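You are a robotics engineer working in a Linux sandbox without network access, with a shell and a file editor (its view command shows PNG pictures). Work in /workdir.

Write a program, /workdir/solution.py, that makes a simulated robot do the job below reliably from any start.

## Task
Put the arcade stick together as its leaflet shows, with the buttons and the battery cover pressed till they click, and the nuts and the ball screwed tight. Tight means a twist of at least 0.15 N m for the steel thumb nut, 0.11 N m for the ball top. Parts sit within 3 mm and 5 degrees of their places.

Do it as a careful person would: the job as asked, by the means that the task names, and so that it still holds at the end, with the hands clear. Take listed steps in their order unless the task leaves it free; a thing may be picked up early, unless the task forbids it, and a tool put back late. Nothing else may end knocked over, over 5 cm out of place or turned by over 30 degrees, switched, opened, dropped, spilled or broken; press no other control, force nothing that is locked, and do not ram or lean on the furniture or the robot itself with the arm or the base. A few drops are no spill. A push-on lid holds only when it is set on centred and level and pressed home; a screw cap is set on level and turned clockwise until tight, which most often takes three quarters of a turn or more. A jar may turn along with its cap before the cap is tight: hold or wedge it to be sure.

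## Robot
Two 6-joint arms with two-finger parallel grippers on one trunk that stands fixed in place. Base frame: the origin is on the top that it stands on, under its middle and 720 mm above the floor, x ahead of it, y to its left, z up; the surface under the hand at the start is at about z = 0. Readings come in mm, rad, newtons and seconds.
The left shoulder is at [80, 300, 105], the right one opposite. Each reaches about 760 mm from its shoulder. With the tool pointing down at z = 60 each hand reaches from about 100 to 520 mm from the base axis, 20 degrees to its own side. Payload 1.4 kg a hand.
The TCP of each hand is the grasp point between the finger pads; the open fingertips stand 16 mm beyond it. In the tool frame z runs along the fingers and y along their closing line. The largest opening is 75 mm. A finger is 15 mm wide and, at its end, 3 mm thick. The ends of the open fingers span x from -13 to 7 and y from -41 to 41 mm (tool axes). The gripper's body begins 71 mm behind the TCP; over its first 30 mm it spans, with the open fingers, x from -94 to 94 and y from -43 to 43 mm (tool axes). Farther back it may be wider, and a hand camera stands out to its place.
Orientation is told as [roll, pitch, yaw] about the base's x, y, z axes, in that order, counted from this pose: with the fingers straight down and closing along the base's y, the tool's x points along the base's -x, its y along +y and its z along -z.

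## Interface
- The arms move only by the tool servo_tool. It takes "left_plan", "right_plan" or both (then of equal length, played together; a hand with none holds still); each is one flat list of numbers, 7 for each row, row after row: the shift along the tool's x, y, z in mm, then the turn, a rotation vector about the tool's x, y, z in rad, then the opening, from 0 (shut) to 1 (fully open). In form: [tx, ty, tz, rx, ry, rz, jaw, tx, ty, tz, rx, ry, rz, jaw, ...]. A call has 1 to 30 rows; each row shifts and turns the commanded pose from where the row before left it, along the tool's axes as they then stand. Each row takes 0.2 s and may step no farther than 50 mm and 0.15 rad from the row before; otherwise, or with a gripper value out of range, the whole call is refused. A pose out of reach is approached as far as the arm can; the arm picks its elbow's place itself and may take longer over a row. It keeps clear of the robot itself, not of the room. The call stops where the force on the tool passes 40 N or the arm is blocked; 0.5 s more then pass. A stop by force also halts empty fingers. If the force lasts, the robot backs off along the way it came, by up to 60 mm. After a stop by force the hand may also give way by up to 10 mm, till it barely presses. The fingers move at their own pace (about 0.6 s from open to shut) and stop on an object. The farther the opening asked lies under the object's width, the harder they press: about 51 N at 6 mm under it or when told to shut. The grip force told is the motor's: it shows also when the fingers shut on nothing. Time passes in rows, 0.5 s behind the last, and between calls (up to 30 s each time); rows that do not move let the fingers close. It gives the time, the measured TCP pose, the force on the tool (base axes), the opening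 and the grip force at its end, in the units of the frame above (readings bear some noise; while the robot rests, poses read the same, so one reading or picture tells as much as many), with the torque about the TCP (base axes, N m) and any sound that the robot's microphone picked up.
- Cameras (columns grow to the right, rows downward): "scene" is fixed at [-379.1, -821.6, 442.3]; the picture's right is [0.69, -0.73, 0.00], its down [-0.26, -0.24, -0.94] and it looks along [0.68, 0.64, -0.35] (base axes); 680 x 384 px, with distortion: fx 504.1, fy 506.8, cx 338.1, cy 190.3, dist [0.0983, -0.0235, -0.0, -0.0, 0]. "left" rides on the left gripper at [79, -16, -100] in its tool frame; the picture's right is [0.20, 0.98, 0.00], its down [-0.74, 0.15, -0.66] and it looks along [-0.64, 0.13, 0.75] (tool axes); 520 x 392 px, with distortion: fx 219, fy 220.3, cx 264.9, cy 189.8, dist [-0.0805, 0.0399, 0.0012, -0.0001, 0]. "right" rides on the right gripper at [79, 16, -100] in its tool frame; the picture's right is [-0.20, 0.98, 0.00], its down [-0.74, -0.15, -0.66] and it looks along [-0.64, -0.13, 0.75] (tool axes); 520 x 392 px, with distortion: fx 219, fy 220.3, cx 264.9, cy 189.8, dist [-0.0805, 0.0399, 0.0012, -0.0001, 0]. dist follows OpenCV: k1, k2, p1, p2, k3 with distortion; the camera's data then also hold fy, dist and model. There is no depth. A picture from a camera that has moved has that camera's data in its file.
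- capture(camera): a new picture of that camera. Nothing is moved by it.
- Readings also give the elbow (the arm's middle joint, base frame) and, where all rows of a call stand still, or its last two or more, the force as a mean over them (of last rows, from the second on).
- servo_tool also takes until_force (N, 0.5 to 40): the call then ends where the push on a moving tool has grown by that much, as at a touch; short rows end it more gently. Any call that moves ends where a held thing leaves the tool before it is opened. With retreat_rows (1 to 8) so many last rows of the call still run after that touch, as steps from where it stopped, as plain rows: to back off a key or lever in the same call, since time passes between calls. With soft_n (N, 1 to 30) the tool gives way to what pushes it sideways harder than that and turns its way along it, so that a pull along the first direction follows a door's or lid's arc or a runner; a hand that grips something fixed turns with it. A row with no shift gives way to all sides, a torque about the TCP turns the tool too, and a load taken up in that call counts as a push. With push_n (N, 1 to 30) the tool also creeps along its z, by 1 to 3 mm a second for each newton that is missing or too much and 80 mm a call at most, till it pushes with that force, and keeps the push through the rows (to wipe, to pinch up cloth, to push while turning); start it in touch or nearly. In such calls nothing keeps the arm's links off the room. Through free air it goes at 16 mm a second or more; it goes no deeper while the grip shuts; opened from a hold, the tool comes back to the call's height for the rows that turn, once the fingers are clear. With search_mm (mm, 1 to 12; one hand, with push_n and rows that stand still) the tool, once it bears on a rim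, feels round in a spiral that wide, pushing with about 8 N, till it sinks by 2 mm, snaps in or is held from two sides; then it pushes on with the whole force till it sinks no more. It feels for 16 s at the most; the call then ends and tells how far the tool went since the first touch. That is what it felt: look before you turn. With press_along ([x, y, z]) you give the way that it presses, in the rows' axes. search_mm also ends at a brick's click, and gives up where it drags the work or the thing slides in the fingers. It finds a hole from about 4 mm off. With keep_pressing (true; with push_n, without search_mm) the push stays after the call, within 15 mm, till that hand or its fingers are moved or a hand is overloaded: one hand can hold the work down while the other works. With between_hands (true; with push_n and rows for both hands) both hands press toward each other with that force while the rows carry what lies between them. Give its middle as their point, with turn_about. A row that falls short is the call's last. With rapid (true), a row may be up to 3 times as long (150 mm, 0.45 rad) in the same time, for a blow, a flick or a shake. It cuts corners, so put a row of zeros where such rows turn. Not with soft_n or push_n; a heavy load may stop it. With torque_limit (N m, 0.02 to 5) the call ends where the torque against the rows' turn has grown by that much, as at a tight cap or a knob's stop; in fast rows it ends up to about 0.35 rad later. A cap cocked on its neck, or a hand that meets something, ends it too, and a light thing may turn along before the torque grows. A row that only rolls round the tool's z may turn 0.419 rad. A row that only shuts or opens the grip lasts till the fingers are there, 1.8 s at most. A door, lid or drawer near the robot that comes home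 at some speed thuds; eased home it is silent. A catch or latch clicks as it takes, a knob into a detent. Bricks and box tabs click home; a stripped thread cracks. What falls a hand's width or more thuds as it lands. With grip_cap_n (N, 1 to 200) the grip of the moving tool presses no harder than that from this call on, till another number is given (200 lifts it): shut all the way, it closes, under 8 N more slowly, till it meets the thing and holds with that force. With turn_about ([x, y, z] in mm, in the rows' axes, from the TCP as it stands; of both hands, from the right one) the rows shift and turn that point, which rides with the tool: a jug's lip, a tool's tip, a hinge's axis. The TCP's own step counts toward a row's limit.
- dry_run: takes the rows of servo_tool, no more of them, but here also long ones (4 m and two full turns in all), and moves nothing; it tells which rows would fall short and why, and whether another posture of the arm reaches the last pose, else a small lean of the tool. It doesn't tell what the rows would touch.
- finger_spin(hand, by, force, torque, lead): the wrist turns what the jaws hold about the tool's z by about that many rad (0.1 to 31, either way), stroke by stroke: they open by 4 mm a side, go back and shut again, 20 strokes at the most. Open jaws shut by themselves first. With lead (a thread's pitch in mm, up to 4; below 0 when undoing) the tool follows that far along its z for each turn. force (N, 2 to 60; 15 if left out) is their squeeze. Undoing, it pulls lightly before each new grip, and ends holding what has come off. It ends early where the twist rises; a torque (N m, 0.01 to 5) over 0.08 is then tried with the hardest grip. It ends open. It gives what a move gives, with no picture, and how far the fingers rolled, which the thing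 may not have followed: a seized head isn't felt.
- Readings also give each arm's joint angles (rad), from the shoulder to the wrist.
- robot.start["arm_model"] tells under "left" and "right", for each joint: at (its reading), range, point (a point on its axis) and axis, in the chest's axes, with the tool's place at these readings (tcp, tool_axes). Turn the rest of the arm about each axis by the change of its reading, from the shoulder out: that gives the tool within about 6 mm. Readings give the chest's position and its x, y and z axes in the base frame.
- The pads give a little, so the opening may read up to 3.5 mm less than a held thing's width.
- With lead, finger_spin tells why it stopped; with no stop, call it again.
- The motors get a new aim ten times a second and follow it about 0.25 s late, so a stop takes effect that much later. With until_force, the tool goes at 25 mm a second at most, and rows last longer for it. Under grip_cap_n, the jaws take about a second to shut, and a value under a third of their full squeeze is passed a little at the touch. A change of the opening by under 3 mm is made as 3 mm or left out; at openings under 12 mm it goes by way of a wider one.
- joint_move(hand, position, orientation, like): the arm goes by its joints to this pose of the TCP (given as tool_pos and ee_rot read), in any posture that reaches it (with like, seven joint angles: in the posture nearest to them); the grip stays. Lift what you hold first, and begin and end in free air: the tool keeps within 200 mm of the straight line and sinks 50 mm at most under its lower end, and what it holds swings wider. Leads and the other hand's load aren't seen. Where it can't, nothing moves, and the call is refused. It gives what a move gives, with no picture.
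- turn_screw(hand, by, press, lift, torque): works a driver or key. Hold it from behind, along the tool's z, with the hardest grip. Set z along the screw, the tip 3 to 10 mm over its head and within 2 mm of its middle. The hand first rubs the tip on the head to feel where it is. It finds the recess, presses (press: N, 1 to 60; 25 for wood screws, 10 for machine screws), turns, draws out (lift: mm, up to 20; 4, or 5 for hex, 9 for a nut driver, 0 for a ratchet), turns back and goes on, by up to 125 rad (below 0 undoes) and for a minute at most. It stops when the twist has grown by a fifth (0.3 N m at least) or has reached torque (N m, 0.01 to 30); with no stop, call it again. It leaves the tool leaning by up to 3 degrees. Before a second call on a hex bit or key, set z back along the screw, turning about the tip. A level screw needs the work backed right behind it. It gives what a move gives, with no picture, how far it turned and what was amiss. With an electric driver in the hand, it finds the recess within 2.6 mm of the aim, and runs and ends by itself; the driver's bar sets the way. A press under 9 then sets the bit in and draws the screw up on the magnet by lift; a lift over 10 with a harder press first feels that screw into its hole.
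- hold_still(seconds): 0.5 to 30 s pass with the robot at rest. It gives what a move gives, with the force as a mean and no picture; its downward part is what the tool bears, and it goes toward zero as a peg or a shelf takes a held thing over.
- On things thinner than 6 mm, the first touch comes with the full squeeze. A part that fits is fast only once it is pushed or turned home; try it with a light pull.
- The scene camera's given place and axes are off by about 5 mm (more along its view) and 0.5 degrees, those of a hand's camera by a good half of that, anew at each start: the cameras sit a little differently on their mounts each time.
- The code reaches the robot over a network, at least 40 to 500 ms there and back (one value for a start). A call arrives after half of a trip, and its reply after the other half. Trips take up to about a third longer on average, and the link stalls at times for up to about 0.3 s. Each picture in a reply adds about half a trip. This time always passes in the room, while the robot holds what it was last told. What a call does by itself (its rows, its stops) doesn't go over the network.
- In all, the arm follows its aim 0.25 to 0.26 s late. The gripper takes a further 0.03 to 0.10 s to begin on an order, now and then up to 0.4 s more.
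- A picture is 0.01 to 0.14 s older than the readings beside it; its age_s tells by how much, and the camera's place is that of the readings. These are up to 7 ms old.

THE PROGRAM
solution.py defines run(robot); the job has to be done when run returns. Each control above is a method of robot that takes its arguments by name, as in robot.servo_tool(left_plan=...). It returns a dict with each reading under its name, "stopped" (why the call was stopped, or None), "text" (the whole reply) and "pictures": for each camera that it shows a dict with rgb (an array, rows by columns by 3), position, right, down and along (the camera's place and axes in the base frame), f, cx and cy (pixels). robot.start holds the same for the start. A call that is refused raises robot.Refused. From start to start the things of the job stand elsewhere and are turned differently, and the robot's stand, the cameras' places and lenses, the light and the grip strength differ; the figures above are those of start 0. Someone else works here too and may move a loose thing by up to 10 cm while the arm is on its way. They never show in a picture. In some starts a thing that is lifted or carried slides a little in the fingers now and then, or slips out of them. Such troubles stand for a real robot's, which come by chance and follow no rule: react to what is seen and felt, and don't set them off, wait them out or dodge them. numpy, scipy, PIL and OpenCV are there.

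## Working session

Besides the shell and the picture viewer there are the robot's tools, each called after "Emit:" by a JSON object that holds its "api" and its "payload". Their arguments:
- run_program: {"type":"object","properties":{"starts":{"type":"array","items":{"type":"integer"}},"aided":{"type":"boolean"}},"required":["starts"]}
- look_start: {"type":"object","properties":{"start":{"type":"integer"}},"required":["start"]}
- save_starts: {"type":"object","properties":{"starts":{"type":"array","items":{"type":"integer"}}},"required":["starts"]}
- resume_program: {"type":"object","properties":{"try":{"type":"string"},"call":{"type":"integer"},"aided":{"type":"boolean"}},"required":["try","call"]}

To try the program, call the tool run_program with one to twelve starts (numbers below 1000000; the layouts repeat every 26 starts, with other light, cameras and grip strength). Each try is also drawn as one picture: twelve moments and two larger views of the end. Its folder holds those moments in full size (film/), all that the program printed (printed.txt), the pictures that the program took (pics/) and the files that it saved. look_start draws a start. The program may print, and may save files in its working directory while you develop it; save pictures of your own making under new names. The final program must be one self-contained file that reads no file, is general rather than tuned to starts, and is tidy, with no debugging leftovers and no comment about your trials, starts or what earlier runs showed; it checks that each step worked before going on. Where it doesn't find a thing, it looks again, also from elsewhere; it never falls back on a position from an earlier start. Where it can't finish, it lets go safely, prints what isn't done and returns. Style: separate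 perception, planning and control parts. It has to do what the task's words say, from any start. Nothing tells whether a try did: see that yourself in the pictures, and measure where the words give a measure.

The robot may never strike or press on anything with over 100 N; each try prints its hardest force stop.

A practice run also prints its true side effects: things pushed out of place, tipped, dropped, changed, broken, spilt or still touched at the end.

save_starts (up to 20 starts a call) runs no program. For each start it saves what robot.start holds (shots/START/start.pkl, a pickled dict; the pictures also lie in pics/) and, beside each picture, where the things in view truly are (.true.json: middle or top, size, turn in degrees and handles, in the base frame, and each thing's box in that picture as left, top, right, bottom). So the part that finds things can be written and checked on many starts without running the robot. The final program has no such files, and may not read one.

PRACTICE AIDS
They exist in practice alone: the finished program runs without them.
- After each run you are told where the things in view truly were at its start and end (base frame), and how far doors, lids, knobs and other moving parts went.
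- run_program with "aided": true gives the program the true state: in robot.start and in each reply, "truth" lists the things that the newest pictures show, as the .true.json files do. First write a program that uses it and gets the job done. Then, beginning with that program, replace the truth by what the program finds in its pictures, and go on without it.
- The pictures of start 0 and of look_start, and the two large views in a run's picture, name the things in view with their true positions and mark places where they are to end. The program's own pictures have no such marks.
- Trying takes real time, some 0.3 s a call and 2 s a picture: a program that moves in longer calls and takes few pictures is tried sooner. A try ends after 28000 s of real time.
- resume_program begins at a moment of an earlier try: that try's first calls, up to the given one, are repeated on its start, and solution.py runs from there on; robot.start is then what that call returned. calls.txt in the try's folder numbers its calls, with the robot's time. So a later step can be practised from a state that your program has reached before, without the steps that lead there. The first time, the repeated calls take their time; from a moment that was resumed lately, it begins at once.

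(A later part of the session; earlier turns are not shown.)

```bash
cd /workdir && ls -la . src dev && wc -l src/* dev/*.py
```

```text
.:
total 44
drwxr-xr-x  9 agent agent 4096 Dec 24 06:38 .
drwxr-xr-x 22 root  root  4096 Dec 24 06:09 ..
drwxr-xr-x  3 agent agent 4096 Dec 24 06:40 dev
drwxr-xr-x  2 agent agent 4096 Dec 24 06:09 pics
drwxr-xr-x 13 agent agent 4096 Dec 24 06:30 runs
drwxr-xr-x 28 agent agent 4096 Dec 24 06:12 shots
-rw-r--r--  1 agent agent 1603 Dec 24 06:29 solution.py
drwxr-xr-x  2 agent agent 4096 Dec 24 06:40 src
drwxr-xr-x  3 agent agent 4096 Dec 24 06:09 start0
drwxr-xr-x  2 agent agent 4096 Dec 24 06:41 tmp

dev:
total 72
drwxr-xr-x 3 agent agent 4096 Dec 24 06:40 .
drwxr-xr-x 9 agent agent 4096 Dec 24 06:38 ..
drwxr-xr-x 2 agent agent 4096 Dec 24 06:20 __pycache__
-rw-r--r-- 1 agent agent 5599 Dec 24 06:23 ba0.py
-rw-r--r-- 1 agent agent 1585 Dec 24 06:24 ba1.py
-rw-r--r-- 1 agent agent 2066 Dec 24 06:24 ba2.py
-rw-r--r-- 1 agent agent 2748 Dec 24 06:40 cal1.py
-rw-r--r-- 1 agent agent 1269 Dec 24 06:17 cam0.py
-rw-r--r-- 1 agent agent 1486 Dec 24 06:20 exp0.py
-rw-r--r-- 1 agent agent 1409 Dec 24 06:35 fing.py
-rw-r--r-- 1 agent agent  969 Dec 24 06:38 geo1.py
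-rw-r--r-- 1 agent agent 1535 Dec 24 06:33 id1.py
-rw-r--r-- 1 agent agent 1951 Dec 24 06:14 kin.py
-rw-r--r-- 1 agent agent  764 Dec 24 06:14 kin0.py
-rw-r--r-- 1 agent agent 1126 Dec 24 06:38 lib.py
-rw-r--r-- 1 agent agent  724 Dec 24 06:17 mont.py
-rw-r--r-- 1 agent agent  972 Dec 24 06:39 noise.py

src:
total 44
drwxr-xr-x 2 agent agent 4096 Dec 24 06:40 .
drwxr-xr-x 9 agent agent 4096 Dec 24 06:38 ..
-rw-r--r-- 1 agent agent  606 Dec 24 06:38 00_head.py
-rw-r--r-- 1 agent agent 6550 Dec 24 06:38 10_geometry.py
-rw-r--r-- 1 agent agent 2200 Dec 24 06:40 20_kit.py
-rw-r--r-- 1 agent agent 8678 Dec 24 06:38 30_outline.py
-rw-r--r-- 1 agent agent 6687 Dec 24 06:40 32_calibration.py
   21 src/00_head.py
  166 src/10_geometry.py
   44 src/20_kit.py
  155 src/30_outline.py
  147 src/32_calibration.py
  101 dev/ba0.py
   22 dev/ba1.py
   33 dev/ba2.py
   44 dev/cal1.py
   24 dev/cam0.py
   26 dev/exp0.py
   16 dev/fing.py
   18 dev/geo1.py
   21 dev/id1.py
   41 dev/kin.py
   14 dev/kin0.py
   21 dev/lib.py
   13 dev/mont.py
   15 dev/noise.py
  942 total
```

```bash
cd /workdir && cat src/00_head.py src/10_geometry.py src/20_kit.py
```

```text
"""Assemble the arcade stick with the right arm, in the order of its leaflet.

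Lengths are in mm and angles in rad. A pose is a 4 x 4 matrix. The world frame is
the base frame, levelled so that z = 0 is the table. The file has five parts:
geometry, the kit, perception, planning and control, and the job that uses them.
"""
from dataclasses import dataclass, field

import cv2
import numpy as np
from scipy.ndimage import gaussian_filter1d
from scipy.spatial import ConvexHull
from scipy.spatial.transform import Rotation

DEG = np.pi / 180


class Trouble(Exception):
    """A step did not work out."""


# ======================================================================== geometry

def shift(x=0.0, y=0.0, z=0.0):
    pose = np.eye(4)
    pose[:3, 3] = x, y, z
    return pose


def turn(axis, angle):
    """Turn about x, y or z (0, 1, 2); an array of angles gives a stack of poses."""
    cos, sin = np.cos(angle), np.sin(angle)
    i, j = (axis + 1) % 3, (axis + 2) % 3
    pose = np.zeros(np.shape(angle) + (4, 4)) + np.eye(4)
    pose[..., i, i] = pose[..., j, j] = cos
    pose[..., j, i], pose[..., i, j] = sin, -sin
    return pose


def nudge(step):
    """Pose of six numbers: a shift, then a rotation vector."""
    pose = shift(*step[:3])
    pose[:3, :3] = Rotation.from_rotvec(step[3:]).as_matrix()
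    return pose


def step_of(pose):
    """The six numbers of a pose, or of each pose in a stack."""
    return np.concatenate([pose[..., :3, 3], Rotation.from_matrix(pose[..., :3, :3]).as_rotvec()], -1)


def inverse(pose):
    return np.linalg.inv(pose)


def carry(pose, points):
    return np.asarray(points, float) @ pose[:3, :3].T + pose[:3, 3]


def upright(x, y, z, yaw=0.0):
    return shift(x, y, z) @ turn(2, yaw)


def yaw_of(pose):
    return np.arctan2(pose[1, 0] - pose[0, 1], pose[0, 0] + pose[1, 1])


def tilt_of(pose):
    return np.arccos(np.clip(pose[2, 2], -1, 1))


def wrap(angle, period=2 * np.pi):
    return (angle + period / 2) % period - period / 2


def cross_matrix(v):
    return np.array([[0, -v[2], v[1]], [v[2], 0, -v[0]], [-v[1], v[0], 0]])


def adjoint(pose):
    """Maps a small step in the pose's own frame to the same motion in its parent's."""
    rot = pose[:3, :3]
    return np.block([[rot, cross_matrix(pose[:3, 3]) @ rot], [np.zeros((3, 3)), rot]])


def spread(mm, degrees):
    """Covariance of a step from its deviations (one number or three of each kind)."""
    return np.diag(np.r_[np.ones(3) * mm, np.ones(3) * degrees * DEG] ** 2)


def jacobian(function, at, delta=1e-5):
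    base = function(at)
    return np.stack([(function(at + delta * e) - base) / delta for e in np.eye(len(at))], -1)


FINGERS_DOWN = np.diag([-1.0, 1.0, -1.0, 1.0])
ARM_FOOT = np.array([60.0, -300.0, 105.0])
SHOULDER_OUT, UPPER_ARM, FOREARM, WRIST_DROP = 20.0, 264.0, (245.0, 60.0), 74.0
WRIST_TO_TCP = np.array([44.0, 0.0, 166.25])
JOINT_LOW = np.array([-2.583, -1.536, 0.035, -1.536, 0.035, -2.059])
JOINT_HIGH = np.array([3.019, 2.059, 3.054, 1.536, 3.107, 2.059])


def arm_frames(joints):
    """Frames of the shoulder, the elbow, the two wrist joints and the tool."""
    q = np.moveaxis(np.asarray(joints), -1, 0)
    shoulder = shift(*ARM_FOOT) @ turn(2, q[0]) @ shift(SHOULDER_OUT) @ turn(1, q[1])
    elbow = shoulder @ shift(z=UPPER_ARM) @ turn(1, q[2] - np.pi / 2)
    pitch = elbow @ shift(FOREARM[0], 0, FOREARM[1]) @ turn(1, q[3] - np.pi / 2)
    wrist = pitch @ shift(z=-WRIST_DROP)
    tool = wrist @ turn(0, np.pi / 2 - q[4]) @ turn(2, -q[5]) @ FINGERS_DOWN @ shift(*WRIST_TO_TCP)
    return shoulder, elbow, pitch, wrist, tool


def tool_at(joints):
    return arm_frames(joints)[-1]


def joints_for(tool):
    """Elbow-up joint angles for a tool pose (or a stack); NaN where it is out of reach."""
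    wrist = tool[..., :3, 3] - tool[..., :3, :3] @ WRIST_TO_TCP - ARM_FOOT
    swing = np.arctan2(wrist[..., 1], wrist[..., 0])
    m = turn(2, -swing) @ tool @ FINGERS_DOWN
    pitch = np.arctan2(m[..., 0, 2], m[..., 2, 2])
    side = -np.arcsin(np.clip(m[..., 1, 2], -1, 1))
    roll = np.arctan2(m[..., 1, 0], m[..., 1, 1])
    out = np.hypot(wrist[..., 0], wrist[..., 1]) - SHOULDER_OUT + WRIST_DROP * np.sin(pitch)
    up = wrist[..., 2] + WRIST_DROP * np.cos(pitch)
    forearm = np.hypot(*FOREARM)
    cos = (out ** 2 + up ** 2 - UPPER_ARM ** 2 - forearm ** 2) / (2 * UPPER_ARM * forearm)
    bend = np.arccos(np.where(np.abs(cos) < 1, cos, np.nan))
    shoulder = np.arctan2(out, up) - np.arctan2(forearm * np.sin(bend), UPPER_ARM + forearm * np.cos(bend))
    elbow = bend + np.arctan2(FOREARM[1], FOREARM[0])
    return np.stack([swing, shoulder, elbow, pitch + np.pi - shoulder - elbow, np.pi / 2 - side, -roll], -1)


def joint_room(joints):
    """How far the nearest joint is from its limit; negative where the pose is out of reach."""
    return np.nan_to_num(np.minimum(joints - JOINT_LOW, JOINT_HIGH - joints).min(-1), nan=-1.0)


class Piece:
    """A convex solid, or a flat mark, given by its corner points."""

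    def __init__(self, points, outlined=True):
        self.points = np.asarray(points, float)
        self.outlined = outlined
        self.flat = np.ptp(self.points[:, 2]) < 1e-6
        self.centre = self.points.mean(0)
        self.radius = np.linalg.norm(self.points - self.centre, axis=1).max()
        if not self.flat:
            self.planes = np.unique(ConvexHull(self.points).equations.round(6), axis=0)

    def hides(self, eye, points, margin):
        """Which points cannot be seen from the eye, with the piece grown by the margin."""
        hidden = np.zeros(len(points), bool)
        if self.flat:
            return hidden
        rays = points - eye
        aside = np.linalg.norm(np.cross(rays, self.centre - eye), axis=1) / np.linalg.norm(rays, axis=1)
        near = aside < self.radius + 2 * abs(margin)
        outside = self.planes[:, :3] @ eye + self.planes[:, 3] - margin
        rate = rays[near] @ self.planes[:, :3].T + 1e-12
        enter = np.where(rate < 0, -outside / rate, -np.inf).max(1)
        leave = np.where(rate > 0, -outside / rate, np.inf).min(1)
        hidden[near] = (enter < leave) & (enter < 1) & (leave > 0)
        return hidden

    def distance(self, points):
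        """A lower bound of each point's distance from the piece; negative inside."""
        return (points @ self.planes[:, :3].T + self.planes[:, 3]).max(-1)


def lathe(profile, at=(0.0, 0.0), outlined=True, sides=48):
    """A piece turned about a vertical axis, from (radius, height) pairs."""
    angles = np.arange(sides) * 2 * np.pi / sides
    return Piece([(at[0] + r * np.cos(a), at[1] + r * np.sin(a), z) for r, z in profile for a in angles], outlined)


def block(half_x, half_y, heights, at=(0.0, 0.0), corner=0.0, outlined=True):
    """A box, or with one height a flat rectangle, whose upright edges may be rounded."""
    arc = np.linspace(0, np.pi / 2, 5 if corner else 1)
    return Piece([(at[0] + sx * (half_x - corner + corner * np.cos(a)),
                   at[1] + sy * (half_y - corner + corner * np.sin(a)), z)
                  for z in heights for sx in (-1, 1) for sy in (-1, 1) for a in arc], outlined)


# ========================================================================= the kit
# The case's frame lies in the middle of its top: x to the player's right, y away from them.
# A part's frame lies in the middle of its foot.

CASE_TOP = 46.0
CASE_HALF = (134.7, 87.8)
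RINGS = {"green": (100, 8), "yellow": (52, 10), "red": (4, 2),
         "purple": (96, -46), "orange": (48, -44), "blue": (0, -52)}
HUES = {"red": (0, 12), "orange": (22, 11), "yellow": (51, 12), "green": (122, 32),
        "blue": (208, 20), "purple": (286, 30), "teal": (170, 17)}
SMALL_HOLES = ((62, 63), (106, 63))
BAY, WELL = (-14, 59), (-88, -8)
STUDS = ((-88, -50), (-88, 34))
STUD_TOP = 19.0

CASE_BODY = block(*CASE_HALF, (-CASE_TOP, 0), outlined=False)
CASE_STUDS = [lathe([(3, 0), (3, STUD_TOP)], at, outlined=False, sides=12) for at in STUDS]
CASE_MARKS = {"edge": [block(*CASE_HALF, (0,))],
              "bay": [block(27.55, 15.45, (0,), BAY)], "well": [block(22.75, 22.75, (0,), WELL)],
              **{f"{colour} ring": [lathe([(20.7, 0)], at)] for colour, at in RINGS.items()},
              **{f"{colour} hole": [lathe([(15.2, 0)], at)] for colour, at in RINGS.items()},
              **{f"white {n + 1} hole": [lathe([(11.6, 0)], at)] for n, at in enumerate(SMALL_HOLES)}}

FINGER_SECTIONS = ((14.0, 6.5, -4.0, 1.8, 1.8), (-14.0, 7.5, -25.0, 6.0, 3.0),
                   (-57.0, 8.5, -62.0, 24.0, 20.0), (-71.0, 8.5, -94.0, 24.0, 24.0))
HAND_BODY = block(52, 50, (-101, -70), (-42, 0), outlined=False)


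def finger(side, sections=FINGER_SECTIONS):
    """A finger with its pad on y = 0, from sections (z, near x, far x, near and far thickness)."""
    corners = [[(near, 0, z), (near, side * thick, z), (far, 0, z), (far, side * thin, z)]
               for z, near, far, thick, thin in sections]
    return [Piece(corners[i] + corners[i + 1], outlined=i < 2) for i in range(len(corners) - 1)]


FINGERS = {side: finger(side) for side in (-1, 1)}


def hand_pieces(width):
    """The hand's pieces and their poses in the tool's frame."""
    return [(HAND_BODY, np.eye(4))] + [(piece, shift(y=side * width / 2))
                                       for side, pieces in FINGERS.items() for piece in pieces]
```

```bash
cd /workdir && cat src/30_outline.py src/32_calibration.py
```

```text
# ====================================================================== perception

@dataclass
class Fit:
    pose: np.ndarray            # of the thing, in the camera's frame
    information: np.ndarray     # what the edges alone say about a step of that pose
    measured: np.ndarray        # the step to where the edges alone would put it
    seen: int                   # outline points in view
    support: float              # the share of them that lie on an edge


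class Picture:
    """One picture with its lens, and the fitting of known outlines to its edges."""
    CAP = 9.0

    def __init__(self, data):
        self.rgb = np.asarray(data["rgb"])
        self.size = np.array(self.rgb.shape[1::-1])
        self.focal = np.array([data["f"], data.get("fy", data["f"])], float)
        self.middle = np.array([data["cx"], data["cy"]], float)
        self.dist = np.array(data.get("dist", np.zeros(5)), float)
        self.image = self.rgb.astype(np.float32)
        red, green, blue = np.moveaxis(self.image, -1, 0)
        self.channels = np.dstack([(red + green + blue) / 3, red - green, (red + green) / 2 - blue])
        smooth = cv2.GaussianBlur(self.channels, (0, 0), 0.8)
        self.slopes = [cv2.Sobel(smooth, cv2.CV_32F, dx, 1 - dx) / 8 for dx in (1, 0)]

    def pixels(self, points):
        """Where points of the camera's frame show."""
        depth = np.maximum(points[..., 2], 1.0)
        x, y = points[..., 0] / depth, points[..., 1] / depth
        k1, k2, p1, p2, k3 = self.dist
        r2 = np.minimum(x * x + y * y, 4.0)
        gain = 1 + r2 * (k1 + r2 * (k2 + r2 * k3))
        bent = np.stack([x * gain + 2 * p1 * x * y + p2 * (r2 + 2 * x * x),
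                         y * gain + p1 * (r2 + 2 * y * y) + 2 * p2 * x * y], -1)
        return bent * self.focal + self.middle

    def rays(self, pixels):
        plain = (np.asarray(pixels, float).reshape(-1, 1, 2) - self.middle) / self.focal
        stop = (cv2.TERM_CRITERIA_COUNT, 20, 0)
        flat = cv2.undistortPointsIter(plain, np.eye(3), self.dist, None, None, stop).reshape(-1, 2)
        return np.c_[flat, np.ones(len(flat))]

    def shows(self, pixels, border=4):
        return ((pixels >= border) & (pixels <= self.size - 1 - border)).all(-1)

    @staticmethod
    def sample(image, pixels, how=cv2.INTER_LINEAR):
        pixels = np.ascontiguousarray(pixels, np.float32)
        return cv2.remap(image, pixels, None, how, borderMode=cv2.BORDER_REPLICATE)

    def _rim(self, piece, pose):
        """Points round the piece's outline, about 2.5 pixels apart, and the way it runs."""
        seen = carry(pose, piece.points)
        depth = np.maximum(seen[:, 2], 5.0)
        flat = seen[:, :2] / depth[:, None]
        order = cv2.convexHull((flat * 1000).astype(np.float32), returnPoints=False).ravel()
        order = np.r_[order, order[0]]
        corners, depth = piece.points[order], depth[order]
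        run = np.r_[0, np.cumsum(np.linalg.norm(np.diff(flat[order], axis=0), axis=1))] * self.focal[0]
        marks = np.linspace(0, run[-1], int(np.clip(run[-1] / 2.5, 12, 260)), endpoint=False) + 1e-3
        i = np.minimum(np.searchsorted(run, marks) - 1, len(run) - 2)
        part = (marks - run[i]) / np.maximum(run[i + 1] - run[i], 1e-9)
        part = part * depth[i] / (part * depth[i] + (1 - part) * depth[i + 1])
        along = corners[i + 1] - corners[i]
        return corners[i] + part[:, None] * along, along / (np.linalg.norm(along, axis=1)[:, None] + 1e-9)

    def outline(self, pieces, pose, blockers=(), keep=None):
        """The visible outline points in the thing's frame, their pixels and outward normals.

        Blockers are (piece, its pose in the camera's frame, margin)."""
        eye = inverse(pose)[:3, 3]
        points, ways = [], []
        for piece in pieces:
            if piece.outlined:
                rim, way = self._rim(piece, pose)
                free = np.ones(len(rim), bool) if keep is None else keep(rim)
                for other in pieces:
                    if other is not piece:
                        free &= ~other.hides(eye, rim, -0.15)
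                points.append(rim[free])
                ways.append(way[free])
        points, ways = np.vstack(points), np.vstack(ways)
        seen = carry(pose, points)
        free = self.shows(self.pixels(seen)) & (seen[:, 2] > 15) & ~self.hidden(seen, blockers)
        points, ways, seen = points[free], ways[free], seen[free]
        pixels = self.pixels(seen)
        tangent = self.pixels(carry(pose, points + 0.05 * ways)) - pixels
        tangent /= np.linalg.norm(tangent, axis=1)[:, None] + 1e-12
        return points, pixels, tangent[:, ::-1] * [1, -1]

    @staticmethod
    def hidden(points, blockers):
        hidden = np.zeros(len(points), bool)
        for piece, pose, margin in blockers:
            back = inverse(pose)
            hidden |= piece.hides(back[:3, 3], carry(back, points), margin)
        return hidden

    def edge_strength(self, pixels, normals):
        """Capped contrast across an outline; pixels may hold several trial outlines."""
        by_x, by_y = (self.sample(slope, pixels) for slope in self.slopes)
        across = np.linalg.norm(by_x * normals[..., :1] + by_y * normals[..., 1:], axis=-1)
        along = np.linalg.norm(by_y * normals[..., :1] - by_x * normals[..., 1:], axis=-1)
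        return np.clip(across - 0.5 * along, 0, self.CAP).mean(-1) / self.CAP

    def _best_slide(self, pixels, normals, reach):
        """The shift in the picture that lays an outline best on edges."""
        steps = np.arange(-np.ceil(reach), np.ceil(reach) + 1)
        slides = np.stack(np.meshgrid(steps, steps), -1).reshape(-1, 2)
        few = slice(None, None, max(1, len(pixels) // 120))
        score = self.edge_strength(pixels[few] + slides[:, None], normals[few])
        return slides[np.argmax(score * (1 - 0.15 * (slides ** 2).sum(1) / reach ** 2))]

    def _edge_offsets(self, pixels, normals, reach):
        """How far the nearest clear edge lies along each normal, and its contrast."""
        steps = np.arange(-reach - 2, reach + 2.01, 0.25)
        line = pixels[:, None] + steps[:, None] * normals[:, None]
        aside = normals[:, None, ::-1] * [1, -1]
        profile = sum(self.sample(self.channels, line + k * aside, cv2.INTER_CUBIC) for k in (-1, 0, 1)) / 3
        slope = 4 * np.linalg.norm(gaussian_filter1d(profile, 2.2, axis=1, order=1), axis=2)
        peak = (slope[:, 1:-1] >= slope[:, :-2]) & (slope[:, 1:-1] > slope[:, 2:]) & (np.abs(steps[1:-1]) <= reach)
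        merit = peak * np.sqrt(slope[:, 1:-1]) * np.exp(-0.5 * (steps[1:-1] / reach) ** 2)
        row, best = np.arange(len(pixels)), merit.argmax(1) + 1
        before, top, after = (slope[row, best + k] for k in (-1, 0, 1))
        offset = steps[best] + 0.125 * (before - after) / np.minimum(before - 2 * top + after, -1e-6)
        return np.clip(offset, -reach, reach), top * peak.any(1)

    def fit(self, pieces, pose, covariance, blockers=(), reach=3.0, keep=None):
        """Moves a thing's pose, as far as its covariance allows, till its outline lies on edges."""
        prior, guess = np.linalg.inv(covariance), pose
        stages = ([None] if reach > 3 else []) + [3.0, 2.0, 1.5, 1.5]
        for window in stages:
            points, pixels, normals = self.outline(pieces, pose, blockers, keep)
            if len(points) < 10:
                return Fit(guess, np.zeros((6, 6)), np.zeros(6), len(points), 0.0)
            if window is None:
                offsets, trust = normals @ self._best_slide(pixels, normals, reach), np.ones(len(points))
            else:
                offsets, contrast = self._edge_offsets(pixels, normals, window)
                trust = np.clip((contrast - 2.0) / 8.0, 0, 1)
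            rates = jacobian(lambda s: (self.pixels(carry(pose @ nudge(s), points)) * normals).sum(1), np.zeros(6))
            strayed, step = step_of(inverse(guess) @ pose), np.zeros(6)
            noise = 0.6 * max(1.0, np.sqrt(len(points) / 60))
            for width in (2.0, 1.0, 0.5, 0.5) if window else (50.0,):
                weight = trust / (1 + ((offsets - rates @ step) / (width * (window or 2.0) / 2)) ** 2) / noise ** 2
                information, pull = rates.T @ (weight[:, None] * rates), rates.T @ (weight * offsets)
                step = np.linalg.solve(information + prior, pull - prior @ strayed)
            pose = pose @ nudge(step)
        measured = np.linalg.solve(information + 1e-4 * prior, pull - information @ step)
        on_edge = (np.abs(offsets - rates @ step) < 0.8) & (trust > 0.1)
        return Fit(pose, information, measured, len(points), on_edge.mean())


@dataclass
class Stance:
    """The arm as it reads: joint angles, which way each was last driven, and the opening."""
    joints: np.ndarray
    drive: np.ndarray
    width: float


class Calibration:
    """Learns, from views of the case, where the hand and its camera truly are.

    The unknowns are the joints' zero offsets, their sag and play, the camera's seat on the
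    hand, the height and lean of the stand, and each place where the case has stood."""
    OFFSET, SAG, PLAY, SEAT, STAND = slice(0, 6), slice(6, 9), slice(9, 15), slice(15, 21), slice(21, 24)
    MEAN = np.r_[np.zeros(6), np.array([0.5, 0.15, 0.95, -0.15, -0.03, 0, -0.03, -0.1, -0.05]) * DEG, np.zeros(9)]
    DEVIATION = np.r_[np.array([0.6, 0.6, 0.6, 3, 3, 3, 0.3, 0.2, 0.3, 0.04, 0.02, 0.02, 0.03, 0.04, 0.03]) * DEG,
                      np.full(3, 3.0), np.full(3, 0.35 * DEG), 4.0, 0.7 * DEG, 0.7 * DEG]
    TOOL_NOISE = spread(0.3, 0.1)

    def __init__(self, nominal_seat):
        self.nominal_seat = nominal_seat
        self.values, self.mean, self.deviation = self.MEAN.copy(), self.MEAN.copy(), self.DEVIATION.copy()
        self.covariance = np.diag(self.deviation ** 2)
        self.views, self.finger_views = [], []

    @property
    def knows_case(self):
        return len(self.values) > len(self.MEAN)

    def _pick(self, values):
        return self.values if values is None else values

    def _stand(self, values):
        height, roll, pitch = values[self.STAND]
        return shift(*ARM_FOOT) @ shift(z=height) @ turn(0, roll) @ turn(1, pitch) @ shift(*-ARM_FOOT)

    def _joint_errors(self, joints, values):
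        *links, tool = arm_frames(joints)
        load = (tool @ shift(-30, 0, -130))[..., :2, 3]
        outward = np.stack([np.cos(joints[..., 0]), np.sin(joints[..., 0])], -1)
        errors = np.zeros_like(joints) + values[self.OFFSET]
        for i, link in enumerate(links[:3]):
            errors[..., i + 1] += values[self.SAG][i] * ((load - link[..., :2, 3]) * outward).sum(-1) / 300
        return errors

    def tool(self, joints, drive=0.0, values=None):
        """The true pose of the tool for joint readings."""
        values = self._pick(values)
        return self._stand(values) @ tool_at(joints + self._joint_errors(joints, values) + drive * values[self.PLAY])

    def joints(self, tool):
        """The joint readings that put the tool truly at a pose."""
        true = joints_for(inverse(self._stand(self.values)) @ tool)
        return true - self._joint_errors(true - self.values[self.OFFSET], self.values)

    def seat(self, values=None):
        """The camera's pose in the tool's frame."""
        return nudge(self._pick(values)[self.SEAT]) @ self.nominal_seat

    def camera(self, stance, values=None):
        return self.tool(stance.joints, stance.drive, values) @ self.seat(values)

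    def case(self, values=None, first=-3):
        x, y, yaw = self._pick(values)[first:][:3]
        return upright(x, y, CASE_TOP, yaw)

    def case_in_view(self, stance):
        """The case's pose in the camera's frame, and the covariance of a step of it."""
        def seen(values):
            return inverse(self.camera(stance, values)) @ self.case(values)
        pose = seen(self.values)
        rates = jacobian(lambda values: step_of(inverse(pose) @ seen(values)), self.values)
        return pose, rates @ self.covariance @ rates.T + self._noise(pose)

    def _noise(self, case_seen):
        to_case = adjoint(inverse(self.seat() @ case_seen))
        return to_case @ self.TOOL_NOISE @ to_case.T

    def add_case_place(self, pose):
        """The case is seen for the first time, or has been moved."""
        place = [pose[0, 3], pose[1, 3], yaw_of(pose)]
        self.values, self.mean = np.r_[self.values, place], np.r_[self.mean, place]
        self.deviation = np.r_[self.deviation, 40.0, 40.0, 0.3]
        self.solve()

    @staticmethod
    def _whitener(information, noise):
        weights, axes = np.linalg.eigh(np.linalg.solve(np.eye(6) + information @ noise, information))
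        return np.sqrt(np.maximum(weights, 0))[:, None] * axes.T

    def add_view(self, stance, fit):
        pose = fit.pose @ nudge(fit.measured)
        self.views.append((stance.joints, stance.drive, inverse(pose),
                           self._whitener(fit.information, self._noise(pose)), len(self.values) - 3))
        self.solve()

    def add_finger_view(self, fit):
        pose = fit.pose @ nudge(fit.measured)
        self.finger_views.append((inverse(pose), self._whitener(fit.information, spread(0.15, 0.1))))
        self.solve()

    def _misfits(self, values):
        misfits = [whiten @ step_of(back @ inverse(self.seat(values))) for back, whiten in self.finger_views]
        if self.views:
            joints, drives, backs, whiteners, firsts = (np.array(column) for column in zip(*self.views))
            cases = {first: self.case(values, first) for first in set(firsts)}
            seen = inverse(self.tool(joints, drives, values) @ self.seat(values)) @ [cases[i] for i in firsts]
            misfits += list((whiteners @ step_of(backs @ seen)[..., None])[..., 0])
        return np.reshape(misfits, (-1, 6))

    def solve(self):
        for _ in range(3):
            misfits = self._misfits(self.values)
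            weight = np.repeat(1 / (1 + (misfits ** 2).sum(1) / 30), 6)
            rates = jacobian(self._misfits, self.values).reshape(-1, len(self.values))
            self.covariance = np.linalg.inv(rates.T @ (weight[:, None] * rates) + np.diag(self.deviation ** -2.0))
            step = self.covariance @ (rates.T @ (weight * misfits.ravel())
                                      + (self.values - self.mean) / self.deviation ** 2)
            self.values = self.values - step
            if np.abs(step / self.deviation).max() < 0.05:
                break


def pose_of(position, rotation):
    pose = shift(*position)
    pose[:3, :3] = rotation.as_matrix()
    return pose


def read_tool(reply):
    return pose_of(reply["right_tool_pos"], Rotation.from_euler("xyz", reply["right_ee_rot"])) @ FINGERS_DOWN


def read_camera(data):
    return pose_of(data["position"], Rotation.from_matrix(np.array([data["right"], data["down"], data["along"]]).T))


def read_joints(reply):
    """The joint angles, sharpened by the reading of the tool's pose."""
    joints = np.delete(np.array(reply["right_joint angles"], float), 2)
    back, scale = inverse(read_tool(reply)), np.r_[np.full(3, 0.1), np.full(3, 5e-4)]

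    def misfit(q):
        return np.r_[step_of(back @ tool_at(q)) / scale, (q - joints) / 5e-4]
    return joints - np.linalg.lstsq(jacobian(misfit, joints), misfit(joints), rcond=None)[0]
```

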